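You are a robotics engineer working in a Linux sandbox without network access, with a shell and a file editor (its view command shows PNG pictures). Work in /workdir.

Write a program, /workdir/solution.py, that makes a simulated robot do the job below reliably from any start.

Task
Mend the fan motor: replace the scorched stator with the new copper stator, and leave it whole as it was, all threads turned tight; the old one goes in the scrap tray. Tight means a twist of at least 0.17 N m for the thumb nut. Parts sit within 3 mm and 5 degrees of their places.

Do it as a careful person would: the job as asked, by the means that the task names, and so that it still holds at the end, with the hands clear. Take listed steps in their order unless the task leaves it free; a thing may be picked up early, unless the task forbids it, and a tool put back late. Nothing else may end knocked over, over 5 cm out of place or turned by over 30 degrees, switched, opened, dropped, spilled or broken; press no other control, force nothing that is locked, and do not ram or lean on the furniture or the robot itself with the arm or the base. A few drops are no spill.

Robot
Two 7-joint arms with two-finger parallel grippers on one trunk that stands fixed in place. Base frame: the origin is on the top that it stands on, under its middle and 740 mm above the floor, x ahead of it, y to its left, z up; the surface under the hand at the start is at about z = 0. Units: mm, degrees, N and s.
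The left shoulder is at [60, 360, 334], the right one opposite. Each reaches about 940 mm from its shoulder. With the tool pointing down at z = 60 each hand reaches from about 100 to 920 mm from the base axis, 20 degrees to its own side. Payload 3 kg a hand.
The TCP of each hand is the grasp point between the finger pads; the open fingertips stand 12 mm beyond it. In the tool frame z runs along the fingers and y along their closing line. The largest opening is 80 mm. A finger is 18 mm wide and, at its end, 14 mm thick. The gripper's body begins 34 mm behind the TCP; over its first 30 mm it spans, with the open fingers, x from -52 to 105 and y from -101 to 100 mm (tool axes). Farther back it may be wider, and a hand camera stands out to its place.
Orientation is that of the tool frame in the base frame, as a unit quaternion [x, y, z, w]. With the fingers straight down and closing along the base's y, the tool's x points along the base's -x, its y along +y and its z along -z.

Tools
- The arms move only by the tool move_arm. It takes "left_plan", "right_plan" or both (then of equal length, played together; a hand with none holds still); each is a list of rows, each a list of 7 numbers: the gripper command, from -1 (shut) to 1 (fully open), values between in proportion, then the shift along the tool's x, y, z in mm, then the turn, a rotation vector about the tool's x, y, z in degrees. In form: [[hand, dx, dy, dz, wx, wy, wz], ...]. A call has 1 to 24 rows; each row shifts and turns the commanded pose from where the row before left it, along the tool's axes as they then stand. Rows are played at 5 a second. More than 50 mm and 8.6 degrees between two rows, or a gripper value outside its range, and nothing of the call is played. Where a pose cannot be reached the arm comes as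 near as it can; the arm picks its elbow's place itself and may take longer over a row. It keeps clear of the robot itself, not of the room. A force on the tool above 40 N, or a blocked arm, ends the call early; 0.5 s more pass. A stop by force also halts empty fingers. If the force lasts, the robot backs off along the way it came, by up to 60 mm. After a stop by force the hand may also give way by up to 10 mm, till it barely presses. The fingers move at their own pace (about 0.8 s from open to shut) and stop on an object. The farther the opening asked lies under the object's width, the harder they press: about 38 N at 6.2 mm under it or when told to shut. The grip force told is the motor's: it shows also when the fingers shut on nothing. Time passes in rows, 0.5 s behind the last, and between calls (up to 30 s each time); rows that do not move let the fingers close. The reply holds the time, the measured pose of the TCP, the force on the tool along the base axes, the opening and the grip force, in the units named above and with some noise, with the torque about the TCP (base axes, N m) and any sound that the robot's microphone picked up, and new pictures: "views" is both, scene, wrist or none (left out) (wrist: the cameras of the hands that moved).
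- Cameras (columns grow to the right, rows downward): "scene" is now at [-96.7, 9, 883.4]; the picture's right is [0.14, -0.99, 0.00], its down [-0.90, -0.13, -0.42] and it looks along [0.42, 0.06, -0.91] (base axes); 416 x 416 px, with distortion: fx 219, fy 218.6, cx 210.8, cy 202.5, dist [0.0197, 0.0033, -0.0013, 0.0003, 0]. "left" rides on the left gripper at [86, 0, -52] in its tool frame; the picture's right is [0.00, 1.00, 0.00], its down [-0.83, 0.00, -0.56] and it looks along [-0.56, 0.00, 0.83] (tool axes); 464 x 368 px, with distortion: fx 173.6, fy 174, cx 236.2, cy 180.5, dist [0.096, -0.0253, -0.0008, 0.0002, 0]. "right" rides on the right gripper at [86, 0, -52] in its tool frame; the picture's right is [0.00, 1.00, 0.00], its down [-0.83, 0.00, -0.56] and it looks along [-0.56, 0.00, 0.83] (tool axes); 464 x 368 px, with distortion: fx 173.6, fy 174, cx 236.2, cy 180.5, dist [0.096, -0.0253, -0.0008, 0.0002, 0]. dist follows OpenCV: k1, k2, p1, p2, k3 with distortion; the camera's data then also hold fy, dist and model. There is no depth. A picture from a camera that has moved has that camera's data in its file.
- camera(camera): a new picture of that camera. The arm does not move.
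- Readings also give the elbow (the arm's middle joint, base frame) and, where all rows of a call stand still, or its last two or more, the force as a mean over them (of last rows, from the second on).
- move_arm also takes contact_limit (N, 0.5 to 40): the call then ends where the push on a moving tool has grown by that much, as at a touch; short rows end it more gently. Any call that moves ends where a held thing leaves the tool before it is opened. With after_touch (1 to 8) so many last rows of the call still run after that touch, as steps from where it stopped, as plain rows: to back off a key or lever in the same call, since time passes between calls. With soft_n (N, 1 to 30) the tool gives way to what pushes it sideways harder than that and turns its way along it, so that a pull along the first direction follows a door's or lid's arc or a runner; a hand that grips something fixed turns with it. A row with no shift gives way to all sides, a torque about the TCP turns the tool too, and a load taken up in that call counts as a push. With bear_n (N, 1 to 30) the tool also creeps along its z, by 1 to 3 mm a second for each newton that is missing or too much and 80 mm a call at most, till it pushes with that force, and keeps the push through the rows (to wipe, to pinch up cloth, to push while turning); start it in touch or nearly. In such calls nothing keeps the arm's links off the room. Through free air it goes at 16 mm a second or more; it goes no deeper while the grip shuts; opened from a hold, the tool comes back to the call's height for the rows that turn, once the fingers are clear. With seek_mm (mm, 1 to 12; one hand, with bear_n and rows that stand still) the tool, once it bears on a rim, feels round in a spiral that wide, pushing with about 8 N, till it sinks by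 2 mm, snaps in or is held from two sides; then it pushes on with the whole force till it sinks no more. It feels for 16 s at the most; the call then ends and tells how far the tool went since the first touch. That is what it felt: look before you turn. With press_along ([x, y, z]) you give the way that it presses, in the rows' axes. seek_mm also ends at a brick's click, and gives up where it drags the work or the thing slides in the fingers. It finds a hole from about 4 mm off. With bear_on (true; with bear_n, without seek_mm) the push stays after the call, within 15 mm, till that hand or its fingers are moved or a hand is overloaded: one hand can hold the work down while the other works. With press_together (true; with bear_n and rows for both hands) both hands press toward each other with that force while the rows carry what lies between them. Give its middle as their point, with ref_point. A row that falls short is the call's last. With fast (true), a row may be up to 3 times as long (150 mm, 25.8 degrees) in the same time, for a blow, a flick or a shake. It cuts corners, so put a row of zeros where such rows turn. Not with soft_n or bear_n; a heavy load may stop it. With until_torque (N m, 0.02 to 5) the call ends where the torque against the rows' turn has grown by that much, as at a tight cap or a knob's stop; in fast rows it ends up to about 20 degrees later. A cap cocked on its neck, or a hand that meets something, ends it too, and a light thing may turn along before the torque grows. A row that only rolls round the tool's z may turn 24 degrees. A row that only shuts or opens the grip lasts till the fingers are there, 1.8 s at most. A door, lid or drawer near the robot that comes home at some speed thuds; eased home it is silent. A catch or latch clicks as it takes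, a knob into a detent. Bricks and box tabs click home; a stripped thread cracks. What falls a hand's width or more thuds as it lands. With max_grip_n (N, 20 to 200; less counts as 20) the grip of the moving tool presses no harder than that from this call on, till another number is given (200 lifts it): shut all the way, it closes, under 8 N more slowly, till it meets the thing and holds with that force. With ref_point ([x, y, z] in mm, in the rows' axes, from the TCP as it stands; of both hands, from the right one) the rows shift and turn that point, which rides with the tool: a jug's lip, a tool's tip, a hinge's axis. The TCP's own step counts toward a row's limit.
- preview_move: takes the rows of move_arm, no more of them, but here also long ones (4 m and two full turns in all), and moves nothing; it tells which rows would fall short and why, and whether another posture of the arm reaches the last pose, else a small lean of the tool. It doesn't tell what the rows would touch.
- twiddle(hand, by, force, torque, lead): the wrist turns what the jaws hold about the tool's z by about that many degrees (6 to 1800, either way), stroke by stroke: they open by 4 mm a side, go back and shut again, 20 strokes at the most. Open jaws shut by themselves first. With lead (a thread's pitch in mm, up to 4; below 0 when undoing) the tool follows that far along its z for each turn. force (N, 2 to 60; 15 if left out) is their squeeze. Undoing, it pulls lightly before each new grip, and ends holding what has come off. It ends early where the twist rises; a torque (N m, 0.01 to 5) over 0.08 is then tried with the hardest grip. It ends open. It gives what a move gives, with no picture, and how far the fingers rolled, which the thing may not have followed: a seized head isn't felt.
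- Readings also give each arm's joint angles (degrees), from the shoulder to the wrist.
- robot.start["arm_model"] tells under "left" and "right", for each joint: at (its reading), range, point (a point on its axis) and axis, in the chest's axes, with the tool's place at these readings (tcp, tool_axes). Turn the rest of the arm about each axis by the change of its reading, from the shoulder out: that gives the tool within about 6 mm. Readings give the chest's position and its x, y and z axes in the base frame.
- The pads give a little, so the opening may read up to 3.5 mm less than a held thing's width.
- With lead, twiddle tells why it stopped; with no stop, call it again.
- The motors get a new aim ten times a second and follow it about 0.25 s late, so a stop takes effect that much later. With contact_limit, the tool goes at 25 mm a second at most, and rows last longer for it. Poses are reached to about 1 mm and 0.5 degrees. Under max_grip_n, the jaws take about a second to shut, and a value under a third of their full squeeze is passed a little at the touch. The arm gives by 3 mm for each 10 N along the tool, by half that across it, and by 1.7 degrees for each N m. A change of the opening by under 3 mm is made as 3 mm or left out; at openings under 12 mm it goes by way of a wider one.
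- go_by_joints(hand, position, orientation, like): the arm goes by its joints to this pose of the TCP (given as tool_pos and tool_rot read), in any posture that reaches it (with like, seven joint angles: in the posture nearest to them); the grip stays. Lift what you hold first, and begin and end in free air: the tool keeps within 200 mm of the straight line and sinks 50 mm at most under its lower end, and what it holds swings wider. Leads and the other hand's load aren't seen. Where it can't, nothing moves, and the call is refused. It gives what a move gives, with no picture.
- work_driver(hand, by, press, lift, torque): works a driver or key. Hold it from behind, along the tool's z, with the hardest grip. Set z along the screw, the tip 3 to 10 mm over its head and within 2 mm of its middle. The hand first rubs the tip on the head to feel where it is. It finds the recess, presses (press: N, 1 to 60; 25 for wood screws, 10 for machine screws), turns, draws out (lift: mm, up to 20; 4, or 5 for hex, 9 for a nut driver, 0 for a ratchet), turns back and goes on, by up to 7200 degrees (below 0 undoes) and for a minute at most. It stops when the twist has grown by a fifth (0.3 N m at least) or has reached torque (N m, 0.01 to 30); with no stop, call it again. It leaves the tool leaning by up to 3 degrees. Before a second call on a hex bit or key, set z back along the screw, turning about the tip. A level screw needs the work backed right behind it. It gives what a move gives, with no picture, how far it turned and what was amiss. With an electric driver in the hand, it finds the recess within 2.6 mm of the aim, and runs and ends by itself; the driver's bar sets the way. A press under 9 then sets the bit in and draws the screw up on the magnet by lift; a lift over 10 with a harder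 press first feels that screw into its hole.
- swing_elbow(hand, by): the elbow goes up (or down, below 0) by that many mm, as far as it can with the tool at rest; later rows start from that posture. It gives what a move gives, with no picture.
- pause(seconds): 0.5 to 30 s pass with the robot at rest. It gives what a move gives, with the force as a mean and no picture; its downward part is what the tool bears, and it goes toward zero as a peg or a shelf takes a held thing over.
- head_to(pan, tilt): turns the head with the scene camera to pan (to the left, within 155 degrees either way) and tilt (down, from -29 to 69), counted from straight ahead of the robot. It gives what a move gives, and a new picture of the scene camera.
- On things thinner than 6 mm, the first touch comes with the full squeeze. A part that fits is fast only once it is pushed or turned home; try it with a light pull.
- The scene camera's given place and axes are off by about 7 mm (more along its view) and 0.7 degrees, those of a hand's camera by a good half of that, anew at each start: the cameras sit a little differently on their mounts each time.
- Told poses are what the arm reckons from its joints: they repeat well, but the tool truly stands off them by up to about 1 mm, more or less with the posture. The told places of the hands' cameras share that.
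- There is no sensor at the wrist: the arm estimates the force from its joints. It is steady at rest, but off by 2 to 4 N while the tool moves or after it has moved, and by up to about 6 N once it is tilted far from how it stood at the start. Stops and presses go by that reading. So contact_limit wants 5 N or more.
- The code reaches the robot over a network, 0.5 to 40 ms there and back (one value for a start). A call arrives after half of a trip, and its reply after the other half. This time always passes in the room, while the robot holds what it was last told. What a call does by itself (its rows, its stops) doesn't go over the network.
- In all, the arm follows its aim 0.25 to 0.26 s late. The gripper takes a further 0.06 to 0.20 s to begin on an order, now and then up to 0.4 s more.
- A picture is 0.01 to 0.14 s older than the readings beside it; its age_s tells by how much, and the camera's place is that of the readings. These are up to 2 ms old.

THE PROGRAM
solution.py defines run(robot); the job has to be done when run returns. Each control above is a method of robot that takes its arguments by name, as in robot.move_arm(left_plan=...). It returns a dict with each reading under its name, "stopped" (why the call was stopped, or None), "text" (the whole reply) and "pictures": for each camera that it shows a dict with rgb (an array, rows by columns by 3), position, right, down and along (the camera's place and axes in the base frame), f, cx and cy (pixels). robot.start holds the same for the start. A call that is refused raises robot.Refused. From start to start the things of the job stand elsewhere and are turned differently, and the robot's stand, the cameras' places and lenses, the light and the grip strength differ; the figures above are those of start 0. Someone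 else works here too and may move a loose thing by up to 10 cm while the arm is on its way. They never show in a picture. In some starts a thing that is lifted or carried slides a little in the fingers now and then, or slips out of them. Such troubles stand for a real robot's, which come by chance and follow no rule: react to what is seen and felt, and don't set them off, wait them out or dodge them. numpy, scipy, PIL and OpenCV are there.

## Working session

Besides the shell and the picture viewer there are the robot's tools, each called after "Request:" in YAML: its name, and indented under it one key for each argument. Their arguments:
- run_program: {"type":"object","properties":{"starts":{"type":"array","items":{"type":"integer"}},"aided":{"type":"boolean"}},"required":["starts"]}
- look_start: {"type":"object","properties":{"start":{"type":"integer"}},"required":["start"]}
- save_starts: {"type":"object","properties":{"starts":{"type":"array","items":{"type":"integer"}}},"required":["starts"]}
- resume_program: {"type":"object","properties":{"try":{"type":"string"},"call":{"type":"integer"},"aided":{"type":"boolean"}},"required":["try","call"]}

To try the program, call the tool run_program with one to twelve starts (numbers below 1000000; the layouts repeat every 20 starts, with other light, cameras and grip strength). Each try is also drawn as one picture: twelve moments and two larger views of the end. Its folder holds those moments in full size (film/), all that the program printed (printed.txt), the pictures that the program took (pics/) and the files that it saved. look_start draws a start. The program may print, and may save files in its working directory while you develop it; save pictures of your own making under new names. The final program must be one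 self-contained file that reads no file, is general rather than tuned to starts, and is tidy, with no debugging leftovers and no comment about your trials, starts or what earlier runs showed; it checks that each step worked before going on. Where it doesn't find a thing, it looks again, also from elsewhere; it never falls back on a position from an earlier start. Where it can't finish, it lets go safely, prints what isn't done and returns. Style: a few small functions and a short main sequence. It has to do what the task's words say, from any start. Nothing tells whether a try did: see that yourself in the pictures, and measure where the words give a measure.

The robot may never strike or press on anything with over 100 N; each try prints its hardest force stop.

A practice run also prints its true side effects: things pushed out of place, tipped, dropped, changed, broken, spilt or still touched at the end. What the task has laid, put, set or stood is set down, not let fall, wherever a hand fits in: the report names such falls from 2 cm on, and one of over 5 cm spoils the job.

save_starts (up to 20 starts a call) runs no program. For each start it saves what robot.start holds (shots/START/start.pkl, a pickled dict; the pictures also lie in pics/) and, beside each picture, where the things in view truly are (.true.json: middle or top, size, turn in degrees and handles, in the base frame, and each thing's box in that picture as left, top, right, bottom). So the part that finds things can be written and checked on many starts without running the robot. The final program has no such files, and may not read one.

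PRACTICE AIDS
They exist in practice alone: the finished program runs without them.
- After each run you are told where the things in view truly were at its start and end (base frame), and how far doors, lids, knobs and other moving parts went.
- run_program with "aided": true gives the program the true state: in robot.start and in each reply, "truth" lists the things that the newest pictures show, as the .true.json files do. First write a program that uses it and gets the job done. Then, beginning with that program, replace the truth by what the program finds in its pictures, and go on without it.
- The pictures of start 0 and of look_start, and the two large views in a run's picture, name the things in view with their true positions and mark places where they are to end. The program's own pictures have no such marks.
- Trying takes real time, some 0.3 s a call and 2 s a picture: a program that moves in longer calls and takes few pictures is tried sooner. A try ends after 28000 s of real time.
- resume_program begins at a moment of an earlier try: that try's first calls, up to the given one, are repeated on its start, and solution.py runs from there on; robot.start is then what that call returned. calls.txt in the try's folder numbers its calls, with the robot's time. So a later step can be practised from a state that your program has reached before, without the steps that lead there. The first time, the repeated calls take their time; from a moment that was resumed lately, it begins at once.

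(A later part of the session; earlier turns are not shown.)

```bash
cd /workdir && cat src/a_shapes.py && cat src/b_vision.py
```

```text
"""Mend the fan motor: take it apart, swap its stator and put it together again.

Lengths are in mm and angles in degrees. A pose is a 4 x 4 matrix; a stance is a hand's x, y, z, yaw,
pitch and roll. A hand's own frame has z up, away from the fingertips, and its camera on the -x side.
"""
from collections import namedtuple
from contextlib import suppress
from functools import cached_property, lru_cache
from itertools import chain, cycle, islice, product, takewhile

import cv2
import numpy as np
from numpy.linalg import inv, norm
from scipy.linalg import null_space
from scipy.ndimage import maximum_filter1d
from scipy.spatial.transform import Rotation


class Setback(Exception):
    """A step did not work; it may be tried again."""


class OutOfReach(Setback):
    """An arm cannot get to where it is to go."""


# ------------------------------------------------------------------ geometry

def frame(x=0.0, y=0.0, z=0.0, yaw=0.0, pitch=0.0, roll=0.0):
    return rigid((x, y, z), Rotation.from_euler("ZYX", (yaw, pitch, roll), degrees=True).as_matrix())


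def rigid(position, axes):
    pose = np.tile(np.eye(4), (*np.shape(axes)[:-2], 1, 1))
    pose[..., :3, 3], pose[..., :3, :3] = position, axes
    return pose


def nudge(step):
    """The pose that shifts by step[:3] and turns by the rotation vector step[3:]."""
    return rigid(step[..., :3], Rotation.from_rotvec(step[..., 3:], degrees=True).as_matrix())


def as_step(pose):
    return np.r_[pose[:3, 3], Rotation.from_matrix(pose[:3, :3]).as_rotvec(degrees=True)]


def as_stance(pose, near_yaw=0.0):
    yaw, pitch, roll = Rotation.from_matrix(pose[:3, :3]).as_euler("ZYX", degrees=True)
    return np.r_[pose[:3, 3], near_yaw + wrap(yaw - near_yaw), pitch, roll]


def apply(pose, points):
    """The points as a pose places them; for a stack of poses, a stack of such points."""
    return points @ pose[..., :3, :3].swapaxes(-1, -2) + (pose[:, None, :3, 3] if pose.ndim > 2 else pose[:3, 3])


def tilt_of(pose):
    return np.degrees(np.arccos(np.clip(pose[..., 2, 2], -1, 1)))


def spun(pose, yaw):
    """The pose turned about the vertical through its origin."""
    return rigid(pose[:3, 3], frame(yaw=yaw)[:3, :3] @ pose[:3, :3])


def raised(stance, height):
    return stance + (0, 0, height, 0, 0, 0)


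def wrap(angle, period=360.0):
    return (angle + period / 2) % period - period / 2


# A shape is a tuple of upright prisms with rounded corners. A "hole" is cut out of those before it,
# and a "blunt" prism takes up room but shows no sharp edges.
Prism = namedtuple("Prism", "length width corner z0 z1 x y sort", defaults=(0.0, 0.0, "sharp"))


def disc(diameter, z0, z1, x=0.0, y=0.0, sort="sharp"):
    return Prism(diameter, diameter, diameter / 2, z0, z1, x, y, sort)


def outline(prism, spacing):
    """Points round a prism and their outward normals, seen from above."""
    a, b, r = prism.length / 2 - prism.corner, prism.width / 2 - prism.corner, prism.corner
    n = max(int(1.6 * r / spacing), 3 if a + b == 0 else int(r > 1))
    points, normals = [], []
    for k, (sx, sy) in enumerate(((1, 1), (-1, 1), (-1, -1), (1, -1))):
        turn = (k + (np.arange(n) + 0.5) / max(n, 1)) * np.pi / 2
        arc = np.c_[np.cos(turn), np.sin(turn)]
        start, side = np.array([sx * a, sy * b]), np.array([-(sx + sy) * a, (sx - sy) * b])
        out = np.array([sx - sy, sx + sy]) / 2
        m = int(norm(side) / spacing)
        points += [start + r * arc, start + r * out + np.outer((np.arange(m) + 0.5) / max(m, 1), side)]
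        normals += [arc, np.tile(out, (m, 1))]
    return np.vstack(points) + (prism.x, prism.y), np.vstack(normals)


def outside(prism, points):
    """How far points lie outside a prism (below 0: inside)."""
    dx = np.maximum(np.abs(points[..., 0] - prism.x) - (prism.length / 2 - prism.corner), 0)
    dy = np.maximum(np.abs(points[..., 1] - prism.y) - (prism.width / 2 - prism.corner), 0)
    dz = np.abs(points[..., 2] - (prism.z0 + prism.z1) / 2) - (prism.z1 - prism.z0) / 2
    return np.maximum(np.sqrt(dx * dx + dy * dy) - prism.corner, dz)


def gaps(shape, points):
    return np.min([outside(prism, points) for prism in shape], axis=0)


def filled(shape, points):
    solid = np.zeros(points.shape[:-1], bool)
    for prism in shape:
        gap = outside(prism, points)
        solid = solid & (gap > 0.2) if prism.sort == "hole" else solid | (gap < -0.2)
    return solid


@lru_cache(maxsize=None)
def skin(shape, spacing=3.5):
    """Points all over the outside of a shape."""
    points, rise = [], min(10, 3 * spacing)
    for prism in shape:
        rim = outline(prism, spacing)[0]
        x, y = np.meshgrid(*(np.arange(low, high, spacing) for low, high in zip(rim.min(0), rim.max(0))))
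        face = np.c_[x.ravel(), y.ravel(), np.full(x.size, (prism.z0 + prism.z1) / 2)]
        face = face[outside(prism, face) < 0, :2]
        layers = [(rim, z) for z in np.linspace(prism.z0, prism.z1, 2 + int((prism.z1 - prism.z0) / rise))]
        points += [np.c_[xy, np.full(len(xy), z)] for xy, z in layers + [(face, prism.z0), (face, prism.z1)]]
    points = np.vstack(points)
    return points[filled(shape, points[:, None] + list(product((-0.6, 0.6), repeat=3))).any(1)]


def middle_of(shape):
    return np.array([0, 0, max(prism.z1 for prism in shape) / 2])


def edges(shape, eye, spacing):
    """Points and directions of a shape's rims, and of its sides as they stand out for an eye."""
    points, ways = [], []
    for prism in (prism for prism in shape if prism.sort != "blunt"):
        rim, normal = outline(prism, spacing)
        for z in (prism.z0, prism.z1):
            points.append(np.c_[rim, np.full(len(rim), z)])
            ways.append(np.c_[-normal[:, 1], normal[:, 0], np.zeros(len(rim))])
        rim, ahead = outline(prism, 0.5)[0], np.array([prism.x, prism.y]) - eye[:2]
        bearing = np.arctan2((rim - eye[:2]) @ (-ahead[1], ahead[0]), (rim - eye[:2]) @ ahead)
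        z = np.arange(prism.z0 + spacing / 2, prism.z1 - 1, spacing)
        if prism.sort == "sharp" and np.ptp(bearing) < 2.5:
            for k in (bearing.argmin(), bearing.argmax()):
                points.append(np.c_[np.tile(rim[k], (len(z), 1)), z])
                ways.append(np.tile((0.0, 0.0, 1.0), (len(z), 1)))
    return np.vstack(points), np.vstack(ways)


# ------------------------------------------------------------------ the things of the job

# Each shape stands on z = 0 and looks the same when turned by its period (0: it is round). A grip is a pose
# of the hand on it and the width that the jaws then read; pinches are further grips for when it has fallen.
# Rolled about its x it can rest at each of its tilts, and settles there if let go within its sway of them.
Kind = namedtuple("Kind", "shape colour period grip pinches tilts sway", defaults=(None, (), (0,), 0))
Grip = namedtuple("Grip", "pose width")
STUDS = (-48.0, 48.0)
NUT_SEAT, NUT_FREE = 94.2, 100.8  # the height of a thumb nut when it is tight, and when it leaves the thread
BASE = Kind((Prism(124, 92, 2, 0, 15.3), *(Prism(23, 18, 0.5, 15.3, 21, x) for x in (-44.5, 44.5)),
             Prism(66.8, 66.8, 1, 15.3, 40), Prism(57.6, 57.6, 0.5, 35, 40, sort="hole"),
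             disc(47.5, 15.3, 35, sort="hole"), disc(20, 15.3, 24), disc(9, 15.3, 24, sort="hole"),
             *(disc(10.3, 21, 88, x) for x in STUDS), *(disc(6, 88, 104, x) for x in STUDS)),
            "blue", 180, Grip(frame(z=108), 26))
STATOR = Kind((disc(47, 0, 39.5, sort="blunt"), Prism(56, 56, 5.6, 9.2, 31.7)), "copper", 90,
              Grip(frame(-10, 0, 27), 56), tuple(Grip(frame(z=z), 56) for z in (20, 27)), (0, 90), 15)
SCORCHED = STATOR._replace(colour="black")
ROTOR = Kind((disc(7.5, 0, 19), disc(30.4, 19, 39.7), disc(13.5, 39.7, 59), disc(44, 50, 51.5), disc(7.5, 59, 106)),
             "grey", 0, Grip(frame(z=86), 8),
             (Grip(frame(z=29), 30), *(Grip(frame(z=z), 8) for z in (6, 74, 86, 96))), (0, 78))
COLLAR = Kind((disc(17.5, 0, 10.5), disc(8.8, 0, 10.5, sort="hole")), "brass", 0,
              Grip(frame(z=13.5), 17.5), (Grip(frame(z=5), 17.5), Grip(frame(z=8), 17.5)), (0, 90), 24)
BRACKET = Kind((*(Prism(8, 19, 0.5, 0, 30, x) for x in (-29, 29)), Prism(120, 40, 8.3, 30, 36), disc(26, 36, 48.5),
                disc(10, 30, 48.5, sort="hole"), *(disc(7.6, 30, 36, x, sort="hole") for x in STUDS)), "grey", 180,
               Grip(frame(z=35.5), 40),
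               (Grip(frame(z=46, yaw=90), 26), *(Grip(frame(x, 0, 12, yaw=90), 8) for x in (-29, 29))), (0, 90, 180), 6)
NUT = Kind((disc(16, 0, 5.2), disc(23.6, 5.2, 14.2), disc(6.5, 0, 14.2, sort="hole")), "brass", 0,
           Grip(frame(z=16), 23), (Grip(frame(z=8), 23), Grip(frame(z=11), 23)), (0, 54, 90, 180), 21)
BLOCK = Kind((Prism(70.2, 70.2, 3.5, 0, 20), disc(9.4, 2, 20, sort="hole")), "tan", 90, Grip(frame(z=18), 70))
TRAY = Kind((Prism(115, 115, 3, 0, 22), Prism(109, 109, 1, 4, 22, sort="hole")), "red", 90, Grip(frame(0, 56, 20), 3))
LEAFLET = Kind((Prism(420, 304, 1, -1, 0),), "cream", 360, tilts=(60.5,))


class Thing:
    """A thing that rests on the table, or on a host (another thing or a hand) with which it moves."""

    def __init__(self, name, kind, host=None, local=np.eye(4)):
        self.name, self.kind, self.host, self.riders, self.lost = name, kind, None, [], False
        self.rest_on(host, local)

    def rest_on(self, host, local):
        if self.host:
            self.host.riders.remove(self)
        if host:
            host.riders.append(self)
        self.host, self.local = host, local

    def lose(self):
        """Notes that this thing, and what rode on it, has to be looked for."""
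        for member in self.members():
            member.rest_on(None, member.pose)
            member.lost = True

    @property
    def pose(self):
        return self.host.pose @ self.local if self.host else self.local

    @property
    def root(self):
        return self.host.root if isinstance(self.host, Thing) else self

    @property
    def radius(self):
        return norm(skin(self.kind.shape)[:, :2], axis=1).max()

    @property
    def middle(self):
        return apply(self.pose, middle_of(self.kind.shape))

    def members(self):
        return [self] + [member for rider in self.riders for member in rider.members()]

    def skin(self, spacing=3.5):
        return np.vstack([apply(member.pose, skin(member.kind.shape, spacing)) for member in self.members()])

    def grounded(self, pose):
        """The pose, raised or lowered till the thing rests on the table."""
        return frame(z=-apply(pose, skin(self.kind.shape))[:, 2].min()) @ pose

    def seen_edges(self, eye, spacing):
        """The edges of this thing and its riders that an eye sees, all in this thing's frame."""
        places = {member: inv(self.pose) @ member.pose for member in self.root.members()}
        found = [(places[member], *edges(member.kind.shape, apply(inv(places[member]), eye), spacing))
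                 for member in self.members()]
        points = np.vstack([apply(place, points) for place, points, _ in found])
        ways = np.vstack([ways @ place[:3, :3].T for place, _, ways in found])
        for steps in (np.r_[1.0, 2.0, 4.0], np.r_[3.0, 5:12, 12:100:2.5]):
            sight = (eye - points) / norm(eye - points, axis=1, keepdims=True)
            rays = points[:, None] + sight[:, None] * steps[:, None]
            hidden = [filled(member.kind.shape, apply(inv(place), rays)).any(1) for member, place in places.items()]
            points, ways = points[~np.any(hidden, axis=0)], ways[~np.any(hidden, axis=0)]
        return points, ways


# ------------------------------------------------------------------ seeing

Sighting = namedtuple("Sighting", "view points pixels normals weights")
STANDING = (20, 20, 0.7, 0.01, 0.01, 20)  # how far a thing on the table may be off: shifts, then turns
LOOSE = (20, 20, 6, 1, 1, 20)
SEATED = (0.5, 0.5, 0.5, 0.5, 0.5, 0.5)
MOUNT = (3, 3, 6, 0.5, 0.5, 0.5)
FIXED = (1e-4,) * 6
CELL = 4.0
TABLE = np.moveaxis(np.mgrid[-80:720:CELL, -700:700:CELL, :1], 0, -1)[:, :, 0]
# The least and the most hue, saturation and brightness, with the table taken as a grey of brightness 1.
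COLOURS = {"blue": ((190, 0.17, 0.3), (225, 1, 2)), "brass": ((36, 0.33, 0.3), (60, 1, 4)),
           "copper": ((5, 0.17, 0.3), (27, 1, 4)), "tan": ((27, 0.28, 0.7), (44, 0.65, 4)),
           "red": ((-15, 0.4, 0.5), (5, 1, 4)), "grey": ((-60, 0, 0), (300, 0.25, 9)),
           "cream": ((25, 0.06, 0.85), (75, 0.25, 9)), "black": ((-60, 0, 0), (300, 1, 0.5))}


def cells(points):
    index = np.round((points[..., :2] - TABLE[0, 0, :2]) / CELL).astype(int)
    return tuple(np.moveaxis(np.clip(index, 0, np.subtract(TABLE.shape[:2], 1)), -1, 0))


def relief(points):
    """How high points reach over each of the table's cells."""
    heights = np.zeros(TABLE.shape[:2], np.float32)
    np.maximum.at(heights, cells(points), points[:, 2])
    return heights


def distances(taken):
    """How far each of the table's cells lies from those that are taken."""
    return CELL * cv2.distanceTransform(np.uint8(~taken), cv2.DIST_L2, 5)


def sample(image, pixels, how=cv2.INTER_LINEAR):
    flat = pixels.reshape(-1, 2).astype(np.float32)
    values = cv2.remap(image, np.resize(flat, (len(flat) // 1024 + 1, 1024, 2)), None, how)
    return values.reshape(-1, *image.shape[2:])[:len(flat)].reshape(*pixels.shape[:-1], *image.shape[2:])


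class View:
    """A picture with its camera; mount is how the camera truly sits, seen from where it is said to be."""

    def __init__(self, picture, mount=np.eye(4)):
        self.rgb = cv2.GaussianBlur(picture["rgb"].astype(np.float32), (0, 0), 0.6)
        self.told = rigid(picture["position"], np.c_[picture["right"], picture["down"], picture["along"]])
        self.mount = mount
        self.focal = np.array([picture["f"], picture.get("fy", picture["f"])])
        self.middle = np.array([picture["cx"], picture["cy"]])
        self.dist = picture.get("dist", np.zeros(5))
        self.free = np.pad(np.ones(np.subtract(self.rgb.shape[:2], 8), np.uint8), 4)
        self.depth = np.full(self.free.shape, 1e5, np.float32)
        r, g, b = np.moveaxis(self.rgb, 2, 0)
        tones = np.dstack([(r + g + b) / 3, r - b, (r + b) / 2 - g])
        level = cv2.GaussianBlur(tones[..., 0], (0, 0), 4)[..., None] + 25
        self.du, self.dv = (cv2.Scharr(tones, -1, k, 1 - k) / 32 / level for k in (1, 0))
        uu, vv, uv = (self.du ** 2).sum(2), (self.dv ** 2).sum(2), (self.du * self.dv).sum(2)
        faint = max(0.015 ** 2, 4 * np.median(uu + vv))
        self.grain = np.dstack([uu - vv, 2 * uv]) / (uu + vv + faint)[..., None]

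    @property
    def eye(self):
        return (self.told @ self.mount)[:3, 3]

    def project(self, points, mount_step=np.zeros(6)):
        seen = apply(inv(self.told @ self.mount @ nudge(mount_step)), points)
        x, y = np.moveaxis(seen[..., :2] / np.maximum(seen[..., 2:], 1.0), -1, 0)
        k1, k2, p1, p2, k3 = self.dist
        rr = np.minimum(x * x + y * y, 3.0)
< truncated lines 320-342 >
...sight(self, points):
        return norm(points - self.eye, axis=-1) < self.depth[self.spots(points)] + 6

    def account_for(self, things, sought):
        """Notes what the known things hide, and masks their edges; all of those that might pass for what is sought."""
        points = np.vstack([thing.skin(1.2) for thing in things])
        np.minimum.at(self.depth, self.spots(points), norm(points - self.eye, axis=1))
        self.depth = cv2.erode(self.depth, np.ones((3, 3))) * self.free
        for thing in things:
            if sought.kind.colour != "brass":
                self.free[self.spots(apply(thing.pose, self.expect(thing, thing.pose, 1.0)[0]))] = 0
            for member in thing.members():
                if member.kind is LEAFLET or member.kind.colour == sought.kind.colour:
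                    self.hide(member.kind.shape, member.pose @ frame(y=25 * (member.kind is LEAFLET)), 1)
        self.free = cv2.erode(self.free, np.ones((3, 3)))

    @cached_property
    def colours(self):
        """Hue, saturation and brightness of each pixel, with the table taken as a grey of brightness 1."""
        table = self.spots(TABLE[norm(TABLE - (260, 0, 0), axis=-1) < 330])
        bare = self.rgb[table][self.free[table] > 0]
        grey = np.median(bare, axis=0) if len(bare) else np.float32(100)
        colours = cv2.cvtColor(self.rgb / grey, cv2.COLOR_RGB2HSV)
        colours[..., 0] = wrap(colours[..., 0] - 120) + 120
        return colours

    def coloured(self, name):
        return cv2.inRange(self.colours, *np.float64(COLOURS[name])) // 255

    def from_above(self, mask, height):
        """Which of the table's cells show a mask of the picture, at a height over the table."""
        return sample(np.uint8(mask & self.free), self.project(TABLE + (0, 0, height)), cv2.INTER_NEAREST)

    def pixel_size(self, pose):
        return norm(self.eye - pose[:3, 3]) / self.focal[0]

    def expect(self, thing, pose, spacing):
        """A thing's edge points (in its own frame), their pixels, and the edges' normals in the picture."""
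        points, ways = thing.seen_edges(apply(inv(pose), self.eye), max(2.0, spacing * self.pixel_size(pose)))
        points, ways = (lines[self.in_sight(apply(pose, points))] for lines in (points, ways))
        pixels = self.project(apply(pose, points))
        along = self.project(apply(pose, points + 0.1 * ways)) - pixels
        return points, pixels, along[:, ::-1] * (1, -1) / np.maximum(norm(along, axis=1, keepdims=True), 1e-9)

    def agreement(self, pixels, normals):
        """From 0 to 1: how well the picture has edges that run as expected."""
        doubled = np.c_[normals[:, 0] ** 2 - normals[:, 1] ** 2, 2 * normals[:, 0] * normals[:, 1]]
        free = sample(self.free, pixels, cv2.INTER_NEAREST)
        total = ((sample(self.grain, pixels) * doubled).sum(-1) * free).sum(-1)
        return total / np.maximum(free.sum(-1), max(0.4 * len(normals), 1))

    def fit(self, thing, pose):
        return self.agreement(*self.expect(thing, pose, 2.0)[1:])

    def sighting(self, thing, pose, reach):
        """For each edge point, the best edge in the picture within reach pixels."""
        points, pixels, normals = self.expect(thing, pose, 2.0)
        steps = np.arange(-reach - 0.5, reach + 0.6, 0.5)
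        line = pixels[:, None] + steps[:, None] * normals[:, None]
        slopes = [sample(slope, line, cv2.INTER_CUBIC) for slope in (self.du, self.dv)]
        strength = norm(slopes[0] * normals[:, None, :1] + slopes[1] * normals[:, None, 1:], axis=-1)
        peak = (strength[:, 1:-1] >= strength[:, :-2]) & (strength[:, 1:-1] > strength[:, 2:])
        best = 1 + (peak * np.sqrt(strength[:, 1:-1]) * np.exp(-0.5 * (steps[1:-1] / reach) ** 2)).argmax(1)
        before, top, after = (strength[np.arange(len(best)), best + k] for k in (-1, 0, 1))
        shift = steps[best] + np.clip(0.25 * (after - before) / np.maximum(2 * top - before - after, 1e-9), -1, 1)
        weights = peak.any(1) * top ** 2 / (top ** 2 + 0.04 ** 2) * sample(self.free, pixels, cv2.INTER_NEAREST)
        return Sighting(self, points, pixels + shift[:, None] * normals, normals, weights * 40 / max(weights.sum(), 40))


def solve(sightings, pose, pivot, slack, mount_slack=FIXED, tolerance=0.4):
    """The pose, moved about a pivot, and the step of the camera's mount that explain the sightings best."""
    def moved(steps):
        return pivot @ nudge(steps[:6]) @ inv(pivot) @ pose

    def misses(steps):
        return np.concatenate([((s.view.project(apply(moved(steps), s.points), steps[6:]) - s.pixels)
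                                * s.normals).sum(1) for s in sightings])

    steps, prior = np.zeros(12), (0.4 / np.r_[slack, mount_slack]) ** 2
    miss = misses(steps)
    slope = np.array([misses(0.01 * unit) - miss for unit in np.eye(12)]).T / 0.01
    for width in tolerance * np.array([30, 10, 3, 1.5, 1, 1, 1]):
        weights = np.concatenate([s.weights for s in sightings]) / (1 + (miss / width) ** 2)
        weighed = slope.T * weights
        steps = steps - np.linalg.solve(weighed @ slope + np.diag(prior), weighed @ miss + prior * steps)
        miss = misses(steps)
    return moved(steps), steps[6:]


def refine(views, thing, start, slack=STANDING, pivot=None):
    """The pose near start at which a thing's edges fit the pictures, and how well they fit."""
    pivot, pose = frame(*start[:3, 3]) if pivot is None else pivot, start
    if not thing.kind.period and abs(start[2, 2]) > 0.95:
        slack = (*slack[:5], 0.01)
    for reach in (3.0, 2.0, 1.2):
        pose = solve([view.sighting(thing, pose, reach) for view in views], start, pivot, slack, FIXED, 0.3 * reach)[0]
    return pose, np.mean([view.fit(thing, pose) for view in views])


def best_of(view, thing, poses, shifts):
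    """Of all the poses, each moved by each of the shifts, the one that fits a picture best."""
    best = (-1.0, None)
    for pose in poses:
        points, _, normals = view.expect(thing, pose, 4.0)
        scores = view.agreement(view.project(apply(pose, points) + shifts[:, None]), normals)
        if scores.max() > best[0]:
            best = scores.max(), frame(*shifts[scores.argmax()]) @ pose
    return best[1]


def search(view, thing, guess, reach, spread):
    """The pose on the table that fits best within reach of the guess and a spread of yaw to either side."""
    step = 1.5 * view.pixel_size(guess)
    yaw_step, across = np.degrees(1.5 * step / thing.radius), int(reach / step)
    count = int(spread / yaw_step + 0.5)
    return best_of(view, thing, [spun(guess, yaw) for yaw in yaw_step * np.arange(-count, count + 1)],
                   step * np.mgrid[-across:across + 1, -across:across + 1, :1].reshape(3, -1).T)


def kernel(radius):
    return cv2.getStructuringElement(cv2.MORPH_ELLIPSE, (2 * int(radius / CELL + 0.5) + 1,) * 2)


def patches(view, thing, top):
    """The middles of the patches that have a thing's colour and about its size."""
    mask = view.from_above(view.coloured(thing.kind.colour), 20.0 if thing.kind is BASE else top / 2)
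    mask = cv2.morphologyEx(mask, cv2.MORPH_CLOSE, kernel(min(0.4 * thing.radius, 25)))
    _, _, stats, middles = cv2.connectedComponentsWithStats(mask)
    share = stats[:, cv2.CC_STAT_AREA] * CELL ** 2 / thing.radius ** 2
    return [TABLE[0, 0] + (CELL * row, CELL * column, 0)
            for (column, row), size in zip(middles[1:], share[1:]) if 0.12 < size < 9]


def detect(view, thing, near):
    """The likeliest pose in which a picture shows a thing standing on the table by itself, if there is one."""
    rest = thing.grounded(frame(yaw=-90, roll=thing.kind.tilts[0]))
    reach, spread = 8 + min(0.6 * thing.radius, 70), 40 if thing.kind is LEAFLET else thing.kind.period / 2
    vivid, best = view.from_above(view.colours[..., 1] > 0.3, 10), (0.22, None)
    middles = patches(view, thing, apply(rest, skin(thing.kind.shape))[:, 2].max())
    for middle in sorted(middles, key=lambda middle: norm(middle[:2] - near))[:6]:
        pose, fit = refine([view], thing, search(view, thing, frame(*middle) @ rest, reach, spread))
        around = np.abs(norm(TABLE[..., :2] - pose[:2, 3], axis=-1) - thing.radius - 25) < 12
        merit = fit - vivid[around].sum() / max(around.sum(), 1) - max(norm(pose[:2, 3] - near) - 150, 0) / 1200
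        best = max(best, (merit, pose), key=lambda entry: entry[0])
    return best[1]


# ------------------------------------------------------------------ seeing a part that lies anyhow

CHANCE = np.random.default_rng(0)
SIDES = np.array([frame(yaw=137.5 * k, pitch=np.degrees(np.arcsin(z)))[:3, 0]
                  for k, z in enumerate(np.linspace(-0.993, 0.993, 150))])  # directions spread evenly all round
FLAT, ANYHOW = np.array([1, 1, 0.05, 0, 0, 1]), np.ones(6)  # the shifts and turns that a pose is free to make


@lru_cache(maxsize=None)
def aspects(shape):
    """A shape as seen from each of the sides: 64 points on its edges, their ways, and 64 points round its contour."""
    found, middle, thing = [], middle_of(shape), Thing("", Kind(shape, None, 0))
    for side in SIDES:
        lines, plane = np.hstack(thing.seen_edges(middle + 200 * side, 2.0)), null_space([side])
        hull = cv2.convexHull(np.float32((skin(shape, 2.0) - middle) @ plane))[:, 0]
        arc = np.cumsum(norm(hull - np.roll(hull, 1, axis=0), axis=1))
        contour = np.array([np.interp(np.arange(64) / 64, arc / arc[-1], axis, period=1) for axis in hull.T])
        found.append(np.c_[lines[np.linspace(0, len(lines) - 1, 64).astype(int)], middle + (plane @ contour).T])
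    return np.split(CHANCE.permutation(found, axis=1), 3, axis=-1)


def traces(view, kind, blur):
    """Layers of a picture: its unexplained edges near a part's colour and that colour, blurred; and its depth."""
    mask, reach = view.coloured(kind.colour), 29 if kind is STATOR else 5
    weights = 0.3 + 0.7 * cv2.dilate(mask, np.ones((reach, reach)))
    layers = np.float32(np.dstack([view.grain * weights[..., None], mask]) * view.free[..., None])
    return np.dstack([cv2.GaussianBlur(layers, (0, 0), blur), view.depth])


def likeness(views, fields, kind, poses, count):
    """For each of many poses, how well so many of a part's edges agree with the traces in the pictures."""
    (points, ways, contours), middle, total, seen = aspects(kind.shape), middle_of(kind.shape), 0, 0
    for view, field in zip(views, fields):
        side = ((np.einsum("nij,ni->nj", poses[:, :3, :3], view.eye - poses[:, :3, 3]) - middle) @ SIDES.T).argmax(1)
        placed = apply(poses, points[side, :count])
        pixels = view.project(placed)
        du, dv = np.moveaxis(view.project(apply(poses, points[side, :count] + ways[side, :count])) - pixels, -1, 0)
        cos, sin, _, depth = np.moveaxis(sample(field, pixels, cv2.INTER_NEAREST), -1, 0)
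        agreement = (cos * (dv * dv - du * du) - sin * 2 * du * dv) / (du * du + dv * dv + 1e-9)
        if kind.colour == "brass":  # its shine makes false edges, so what counts most is that its colour fills it
            rim, centre = (view.project(apply(poses, local)) for local in (contours[side, :count], middle[None]))
            inner, outer = (sample(field, centre + scale * (rim - centre))[..., 2] for scale in (0.9, 1.2))
            agreement = (agreement + 3 * (inner - outer)) / 4
        in_sight = norm(placed - view.eye, axis=-1) < depth + 6
        total, seen = total + (in_sight * agreement).sum(1), seen + in_sight.sum(1)
    return total / np.maximum(seen, 0.7 * count * len(views))


def tumbles(kind, heights, near, spread, anyhow, count=8000):
    """Poses in which a part may have come down on the heights: at one of its tilts, or anyhow."""
    lowest = np.cos(np.radians(min(180, kind.tilts[-1] + 25)))
    tilts = np.degrees(np.arccos(CHANCE.uniform(lowest, 1, count))) if anyhow else CHANCE.choice(kind.tilts, count)
    angles = np.c_[CHANCE.uniform(0, 360, count), tilts, anyhow * CHANCE.uniform(0, 360, count)]
    poses = rigid(np.c_[CHANCE.normal(near, spread, (count, 2)), np.zeros(count)],
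                  Rotation.from_euler("ZXZ", angles, degrees=True).as_matrix()) @ frame(*-middle_of(kind.shape))
    points = apply(poses, CHANCE.choice(skin(kind.shape), 120))
    poses[:, 2, 3] += (heights[cells(points)] - points[..., 2]).max(1)
    return poses


def snags(seat, count=8000):
    """Poses in which a part may be caught, askew, above its seat."""
    steps = CHANCE.normal(0, (5, 5, 20, 14, 14, 14), (count, 6))
    return seat @ nudge(np.c_[steps[:, :2], np.abs(steps[:, 2]), steps[:, 3:]])


def climb(views, kind, batches, freedom):
    """Takes the likeliest poses of each batch and improves them by small chance steps; returns the best."""
    fields = [traces(view, kind, 2.5) for view in views]
    poses = np.vstack([batch[np.argsort(-likeness(views, fields, kind, batch, 20))[:100]] for batch in batches])
    lever = np.r_[1, 1, 1, [85 / norm(skin(kind.shape) - middle_of(kind.shape), axis=1).max()] * 3]
    for blur, stride in zip(np.geomspace(2.8, 0.6, 10), np.geomspace(4, 0.5, 10)):
        brood = 8 if len(poses) > 500 else 24
        steps = CHANCE.normal(0, stride, (len(poses) * brood, 6)) * CHANCE.random((len(poses) * brood, 1))
        steps[::brood] = 0
        poses = np.repeat(poses, brood, axis=0)
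        pivots = rigid(apply(poses, middle_of(kind.shape)[None])[:, 0], np.tile(np.eye(3), (len(poses), 1, 1)))
        poses = pivots @ nudge(steps * freedom * lever) @ inv(pivots) @ poses
        fields = [traces(view, kind, blur) for view in views]
        scores = likeness(views, fields, kind, poses, 32 if brood == 8 else 64).reshape(-1, brood)
        best = np.argsort(-scores.max(1))[:int(0.6 * len(scores)) + 1]
        poses = poses[best * brood + scores.argmax(1)[best]]
    return poses[0]


def locate(views, part, heights, near, spread, seats):
    """A fallen part's likeliest host and pose, and how well that fits. Table and seats are believed more readily."""
    kind, seated = part.kind, [host.pose @ seat for host, seat in seats]
    flat = climb(views, kind, (tumbles(kind, 0 * heights, near, spread, False) for _ in range(20)), FLAT)
    anyhow = climb(views, kind, chain((tumbles(kind, heights, near, 0.7 * spread, True) for _ in range(30)),
                                      (snags(pose) for pose in islice(cycle(seated), 8))), ANYHOW)
    poses = [refine(views, part, anyhow, (3, 3, 3, 6, 6, 6))[0], refine(views, part, part.grounded(flat))[0],
             *(refine(views, part, pose, SEATED)[0] for pose in seated)]
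    fits = likeness(views, [traces(view, kind, 0.6) for view in views], kind, np.array(poses), 64)
    apart = [norm(apply(pose, middle_of(kind.shape)) - apply(anyhow, middle_of(kind.shape))) for pose in seated]
    best = np.argmax(fits + [0, 0.04, *(0.3 if distance < 4 else 0.08 for distance in apart)])
    return (*(seats[best - 2] if best > 1 else (None, poses[best])), fits[best])
```

```bash
cd /workdir && cat dev/off.py dev/sub.py dev/sum.sh dev/lg.sh dev/inject.sh build.sh; cat dev/debug.py
```

```text
import pickle, sys, time
for f in ('a_shapes', 'b_vision', 'c_hand', 'd_bench', 'e_job'): exec(compile(open(f'/workdir/src/{f}.py').read(), f, 'exec'))
np.set_printoptions(suppress=True, precision=1, linewidth=200)
class Fake:
    class Refused(Exception): pass
    def __init__(s, n): s.start = pickle.load(open(f'/workdir/shots/{n}/start.pkl', 'rb'))
    def preview_move(s, **k): return {'text': ''}
def from_truth(n):
    import json
    t = {t['name']: t for t in json.load(open(f'/workdir/shots/{n}/pics/000_scene.true.json'))['things'] if 'centre' in t}
    b = Bench(Fake(n))
    for th, name in ((b.motor, 'motor base'), (b.block, 'rotor block'), (b.new, 'copper stator'), (b.tray, 'scrap tray')):
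        th.local = frame(*t[name]['centre'][:2], 0, t[name]['yaw']) if name in t else frame(300, -600)
    b.leaflet.local = frame(900, 0); b.pan = -45
    return b
def restore(path):
    d = pickle.load(open(path if path.startswith('/') else '/workdir/runs/' + path, 'rb')); b = Bench(Fake(0))
    b.hands.sort(key=lambda h: h.side != d['hands'][0][0]); every = b.things + b.hands
    for t, (name, host, local, lost) in zip(b.things, d['things']): t.rest_on(None if host is None else every[host], local); t.lost = lost
    b.clutter, b.pan = d['clutter'], d['pan']
    for h, (side, aim, pose, opening, jaws, mount, barred, hold) in zip(b.hands, d['hands']):
        h.aim = h.stance = aim; h.pose, h.opening, h.jaws, h.mount, h.barred, h.hold = pose, opening, jaws, mount, barred, hold and Grip(*hold)
    return b, d
def views_of(b, d):
    out = []
    for pic, mount, (pose, opening) in d['views']:
        v = View(pic, mount); v.free[PALM_ROW:] = 0; v.hide(fingers(opening), pose, 1); v.account_for(b.standing(), b.things[d['part']]); out.append(v)
    return out
def sub(p, old, new):
    p='/workdir/'+{'a':'src/a_shapes.py','b':'src/b_vision.py','c':'src/c_hand.py','d':'src/d_bench.py','e':'src/e_job.py','f':'src/f_main.py','g':'dev/debug.py'}.get(p,p)
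    s=open(p).read(); assert s.count(old)==1, (p, old, s.count(old)); open(p,'w').write(s.replace(old,new))
def between(p, a, b, new):
    p='/workdir/'+{'a':'src/a_shapes.py','b':'src/b_vision.py','c':'src/c_hand.py','d':'src/d_bench.py','e':'src/e_job.py','f':'src/f_main.py','g':'dev/debug.py'}.get(p,p)
    s=open(p).read(); i=s.index(a); j=s.index(b,i) if b else len(s); open(p,'w').write(s[:i]+new+s[j:])
#!/bin/sh
# sum.sh RUN : the setbacks of each start
for d in /workdir/runs/$1_start*; do echo "== $(basename $d): $(grep -c ' STEP ' $d/log.txt) steps; $(tail -1 $d/log.txt | cut -c1-60)"; grep -v '   \. ' $d/log.txt | grep 'PRINT\|NOGRIP\|ODD\|INJECT\|FOUND\|Error\|lower False' | sed -e 's/  */ /g' -e 's/, / /g' -e 's/PRINT Trying again: /! /' -e 's/\.0\b//g' -e 's/Not done.*//' | cut -c1-${W:-150} | head -${N:-14}; done
#!/bin/sh
# lg.sh run_start from to [all]
awk -v a=$2 -v b=$3 '{n=$0; sub(/^ *[0-9.]+ #/,"",n); n=n+0; if (n>=a && n<=b) print}' /workdir/runs/$1/log.txt | { [ -n "$4" ] && cat || grep -v '   \. '; } | sed -e "s/the force on the tool changed by as much as was asked; the commanded.*/TOUCH/" -e "s/; the commanded pose.*//" -e "s/{'contact_limit': 7.0}/cl/" -e "s/{'views': 'wrist'}/pic/" -e "s/{'max_grip_n': 200}/grip/" -e 's/   \. / /' -e 's/  */ /g' -e 's/, / /g' -e 's/ (right hand)//' -e 's/ (left hand)//'| cut -c1-${W:-190}
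#!/bin/sh
# inject.sh SALT MOST 'ODDS' 'FAR'
cd /workdir; ./build.sh debug; printf 'SALT = %s\nMOST = %s\nODDS = %s\nFAR = %s\n' "$1" "$2" "$3" "${4:-(20, 260)}" >> solution.py; cat dev/x30.py >> solution.py; python3 -m py_compile solution.py
#!/bin/sh
# build.sh [debug]
cd /workdir; cat src/a_*.py src/b_*.py src/c_*.py src/d_*.py src/e_*.py > solution.py
[ "$1" = debug ] && cat dev/debug.py >> solution.py
python3 -m py_compile solution.py && (python3 -m pyflakes solution.py 2>/dev/null; wc -l solution.py)


# ======== development logging ========
import time as _time, traceback as _tb, functools as _ft
np.set_printoptions(suppress=True, precision=2, linewidth=200)
_L = open('log.txt', 'w'); _S = dict(t=0, truth={}, n=0, bench=None, cpu=_time.process_time())
def _log(*a):
    print('%6.1f #%d' % (_S['t'], _S['n']), *a, file=_L, flush=True)
_NAMES = {'collar': 'thrust collar', 'motor': 'motor base', 'new stator': 'copper stator', 'bracket': 'bearing bracket'}
_HALF = {'collar': 5, 'motor': 52, 'new stator': 20, 'scorched stator': 20, 'rotor': 53, 'bracket': 24.3, 'thumb nut': 7, 'rotor block': 10, 'scrap tray': 11, 'leaflet': 0}
def _err(thing, pose=None):
    pose = thing.pose if pose is None else pose
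    c = apply(pose, np.array([0, 0, _HALF[thing.name]]))
    ts = [t for t in _S['truth'] if t['name'] == _NAMES.get(thing.name, thing.name) and 'centre' in t]
    if not ts: return '-'
    t = min(ts, key=lambda t: norm(c - t['centre']))
    return 'err %s yaw %.1f tilt %s' % (np.round(c - t['centre'], 1), wrap(as_stance(pose)[3] - t['yaw'], thing.kind.period) if thing.kind.period else 0, t['tilt'])
class _Spy:
    def __init__(s, robot): s._r = robot; s.start = robot.start; s.Refused = robot.Refused
    def __getattr__(s, name):
        def call(**kw):
            _S['n'] += 1
            rep = getattr(s._r, name)(**kw); _S['t'] = rep.get('time_s', _S['t'])
            if rep.get('pictures') and 'truth' in rep: _S['truth'] = rep['truth']
            extra = [l[:150] for l in rep['text'].split('\n') if not l.startswith(('left_', 'right_', 'chest', 'head pan', 'time_s', 'left joints', 'right joints', 'stops so far', 'picture', 'scene', 'left:', 'right:'))]
            side = 'left' if 'left_plan' in kw or kw.get('hand') == 'left' else 'right'
            if name == 'preview_move' and 'fall short' in rep['text']:
                _log('   . preview', rep['text'][rep['text'].index('fall short') + 12:][:230])
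            if name not in ('camera', 'head_to', 'preview_move'):
                opts = {k: v for k, v in kw.items() if not k.endswith('_plan') and k not in ('position', 'orientation', 'like')}
                st = as_stance(rigid(rep[side + '_tool_pos'], Rotation.from_quat(rep[side + '_tool_rot']).as_matrix()) @ TURN_OVER)
                _log('   .', side[0], name[:4], len(kw.get(side + '_plan', [])), opts or '', st.round(1).tolist(), 'o', rep[side + '_opening'], 'F', rep[side + '_contact_force'], 'Tz', rep[side + '_wrist_torque'][2], 'q', [int(q) for q in rep[side + '_joint angles']], extra or '')
            return rep
        return call
def _wrap(name, after=None, before=None):
    f = globals()[name]
    @_ft.wraps(f)
    def g(*a, **k):
        if before: before(*a, **k)
        r = f(*a, **k)
        if after: after(r, *a, **k)
        return r
    globals()[name] = g
_fits = []
_wrap('refine', lambda r, *a, **k: _fits.append(r[1]))
_wrap('spot', lambda r, view, thing, *a: _log('spot', thing.name, r, np.round(_fits, 2), as_stance(thing.pose)[:4].round(1), _err(thing)), lambda *a: _fits.clear())
_wrap('pick_out', lambda r, view, thing, *a: _log('pick_out', thing.name, r, np.round(_fits, 2), as_stance(thing.pose).round(1), _err(thing)), lambda *a: _fits.clear())
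_wrap('seen_in_hand', lambda r, view, hand, part, *a: _log('inhand', part.name, 'fit %.2f' % r[1], 'seen', as_stance(r[0]).round(1), 'kept', as_stance(part.local).round(1), _err(part)))
_wrap('calibrate', lambda r, bench, hand: _log('mount', hand.side, as_step(hand.mount).round(2)))
_wrap('survey', lambda r, bench: _log('survey', bench.hand.side, [(t.name, as_stance(t.pose)[[0, 1, 3]].round().tolist()) for t in bench.standing()]))
_wrap('stroke_range', lambda r, *a: _log('range', np.round(r)))
_wrap('lower', lambda r, hand, stance, seek: _log('lower', r, (hand.stance - stance).round(1)))
_wrap('persist', before=lambda step, *a: _log('STEP', step.__name__, [getattr(x, 'name', x) for x in a[1:]], 'cpu %.0f' % (_time.process_time() - _S['cpu'])))
def _lost(bench, part):
    _log('LOST', part.name, 'at', (inv(bench.motor.pose) @ part.pose)[:3, 3].round().tolist())
def _found(r, bench, part):
    _log('FOUND', part.name, getattr(part.host, 'name', None), apply(inv(bench.motor.pose), part.middle).round().tolist(), 'tilt %.0f' % tilt_of(part.pose), 'fit %.2f' % _S.get('fit', 0), _err(part))
_wrap('find', before=_lost, after=_found)
def _located(r, views, part, heights, near, spread, seats):
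    _S['fit'] = r[2]; pose = r[0].pose @ r[1] if r[0] else r[1]
    _log('locate', part.name, len(views), spread, getattr(r[0], 'name', None), as_stance(pose).round(1).tolist(), 'fit %.2f' % r[2], _err(part, pose))
_wrap('locate', after=_located)
_wrap('shut_on', lambda r, hand, part, grip, *a: grip is not part.kind.grip and _log('ODD', part.name, grip.width, hand.stance.round().tolist(), 'o', hand.opening, 'rest %.0f' % tilt_of(best_rest(part, inv(grip.pose), grip.width))))
import pickle as _pk
_vi = View.__init__
def _view_init(s, picture, *a): _vi(s, picture, *a); s.picture = picture
View.__init__ = _view_init
_bi = Bench.__init__
def _bench_init(s, robot): _bi(s, robot); _S['bench'] = s
Bench.__init__ = _bench_init
def _state():
    b = _S['bench']; every = b.things + b.hands
    return dict(things=[(t.name, every.index(t.host) if t.host else None, t.local, t.lost) for t in b.things], clutter=b.clutter, pan=b.pan, truth=_S['truth'],
                hands=[(h.side, h.aim, h.pose, h.opening, h.jaws, h.mount, h.barred, h.hold and tuple(h.hold)) for h in b.hands])
def _dump(name, **more): _pk.dump(dict(_state(), **more), open('%s_%04d.pkl' % (name, _S['n']), 'wb'))
_hv = Hand.view
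def _hand_view(s):
    v = _hv(s); v.hand = (s.pose, s.opening); return v
Hand.view = _hand_view
_wrap('locate', before=lambda views, part, heights, near, spread, seats: _dump('loc%d' % spread, part=_S['bench'].things.index(part), near=near, spread=spread, views=[({k: v.picture[k] for k in v.picture}, v.mount, v.hand) for v in views]))
_wrap('best_grip', lambda r, bench, hand, part: r or (_log('NOGRIP', part.name), _dump('nogrip', part=bench.things.index(part))))
_print = print
def print(*a, **k):
    _print(*a, **k)
    if 'file' not in k:
        _log('PRINT', *a); _dump('setback')
        if 'I do not find' in a[0] and 'SALT' in globals(): raise RuntimeError('stopping early')
_run = run
def run(robot):
    try: _run(_Spy(robot))
    except Exception:
        _log(_tb.format_exc()); raise
    _log('END cpu %.0f' % (_time.process_time() - _S['cpu']))
```

```bash
cd /workdir && sed -n 62,100p src/b_vision.py; cat dev/x30.py; ls runs | tail -12
```

```text
    @property
    def eye(self):
        return (self.told @ self.mount)[:3, 3]

    def project(self, points, mount_step=np.zeros(6)):
        seen = apply(inv(self.told @ self.mount @ nudge(mount_step)), points)
        x, y = np.moveaxis(seen[..., :2] / np.maximum(seen[..., 2:], 1.0), -1, 0)
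        k1, k2, p1, p2, k3 = self.dist
        rr = np.minimum(x * x + y * y, 3.0)
        scale = 1 + rr * (k1 + rr * (k2 + rr * k3))
        u = x * scale + 2 * p1 * x * y + p2 * (rr + 2 * x * x)
        v = y * scale + 2 * p2 * x * y + p1 * (rr + 2 * y * y)
        return np.clip(np.stack([u, v], -1) * self.focal + self.middle, -9999, 9999)

    def hide(self, shape, pose, margin=2):
        for prism in (prism for prism in shape if prism.sort != "hole"):
            rim = outline(prism, 5.0)[0]
            corners = apply(pose, np.vstack([np.c_[rim, np.full(len(rim), z)] for z in (prism.z0, prism.z1)]))
            corners = corners[(corners - self.eye) @ self.told[:3, 2] > 1]
            if len(corners):
                hull = cv2.convexHull(np.round(self.project(corners)).astype(np.int32))
                cv2.fillConvexPoly(self.free, hull, 0)
                cv2.polylines(self.free, [hull], True, 0, 2 * margin + 1)

    def hide_thing(self, thing, margin=2):
        for member in thing.members():
            self.hide(member.kind.shape, member.pose, margin)

    def spots(self, points):
        return tuple(np.clip(np.round(self.project(points)[:, ::-1]).astype(int), 0, np.subtract(self.free.shape, 1)).T)

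    def in_sight(self, points):
        return norm(points - self.eye, axis=-1) < self.depth[self.spots(points)] + 6

    def account_for(self, things, sought):
        """Notes what the known things hide, and masks their edges; all of those that might pass for what is sought."""
        points = np.vstack([thing.skin(1.2) for thing in things])
        np.minimum.at(self.depth, self.spots(points), norm(points - self.eye, axis=1))

# ---- practice only: opens the fingers now and then during a carry, to try the recovery
import random
_rnd = random.Random(); _D = dict(left=None, count=0, hand=None)
def _armed(r, hand, part):
    _D['left'], _D['hand'] = None, hand
    if hand.hold is part.kind.grip and _D['count'] < MOST and _rnd.random() < ODDS.get(part.name, 0) and part not in _D:
        _D['left'] = _rnd.uniform(*FAR); _D[part] = 1
_wrap('take_hold', _armed)
class _Dropper:
    def __init__(s, r): s._r = r; s.start = r.start; s.Refused = r.Refused
    def __getattr__(s, name): return getattr(s._r, name)
    def move_arm(s, **kw):
        hand = _D['hand']; key = hand and hand.side + '_plan'
        if _D['left'] is None or not hand.riders or key not in kw or len(kw) > 1: return s._r.move_arm(**kw)
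        plan = kw[key]
        for k, row in enumerate(plan):
            _D['left'] -= norm(row[1:4])
            if _D['left'] < 0:
                _D['left'] = None; _D['count'] += 1; g = min(hand.hold.width + 14, 80) / 40 - 1
                _log('INJECT', hand.riders[0].name)
                first = plan[:k] + [[g] + r[1:] for r in plan[k:k + 3]]
                s._r.move_arm(**{key: first}); s._r.move_arm(**{key: [[g] + [0] * 6]})
                return dict(s._r.move_arm(**{key: [[-1] + [0] * 6]}), stopped='practice drop')
        return s._r.move_arm(**kw)
_job = _run
def _run(robot):
    _rnd.seed(int(abs(robot.start['left_tool_pos'][0]) * 977 + abs(robot.start['right_joint angles'][0]) * 131) + SALT)
    _job(_Dropper(robot))
050_start231
050_start232
050_start233
050_start234
051_start230
051_start231
051_start232
051_start233
051_start235
051_start236
051_start237
051_start238
```

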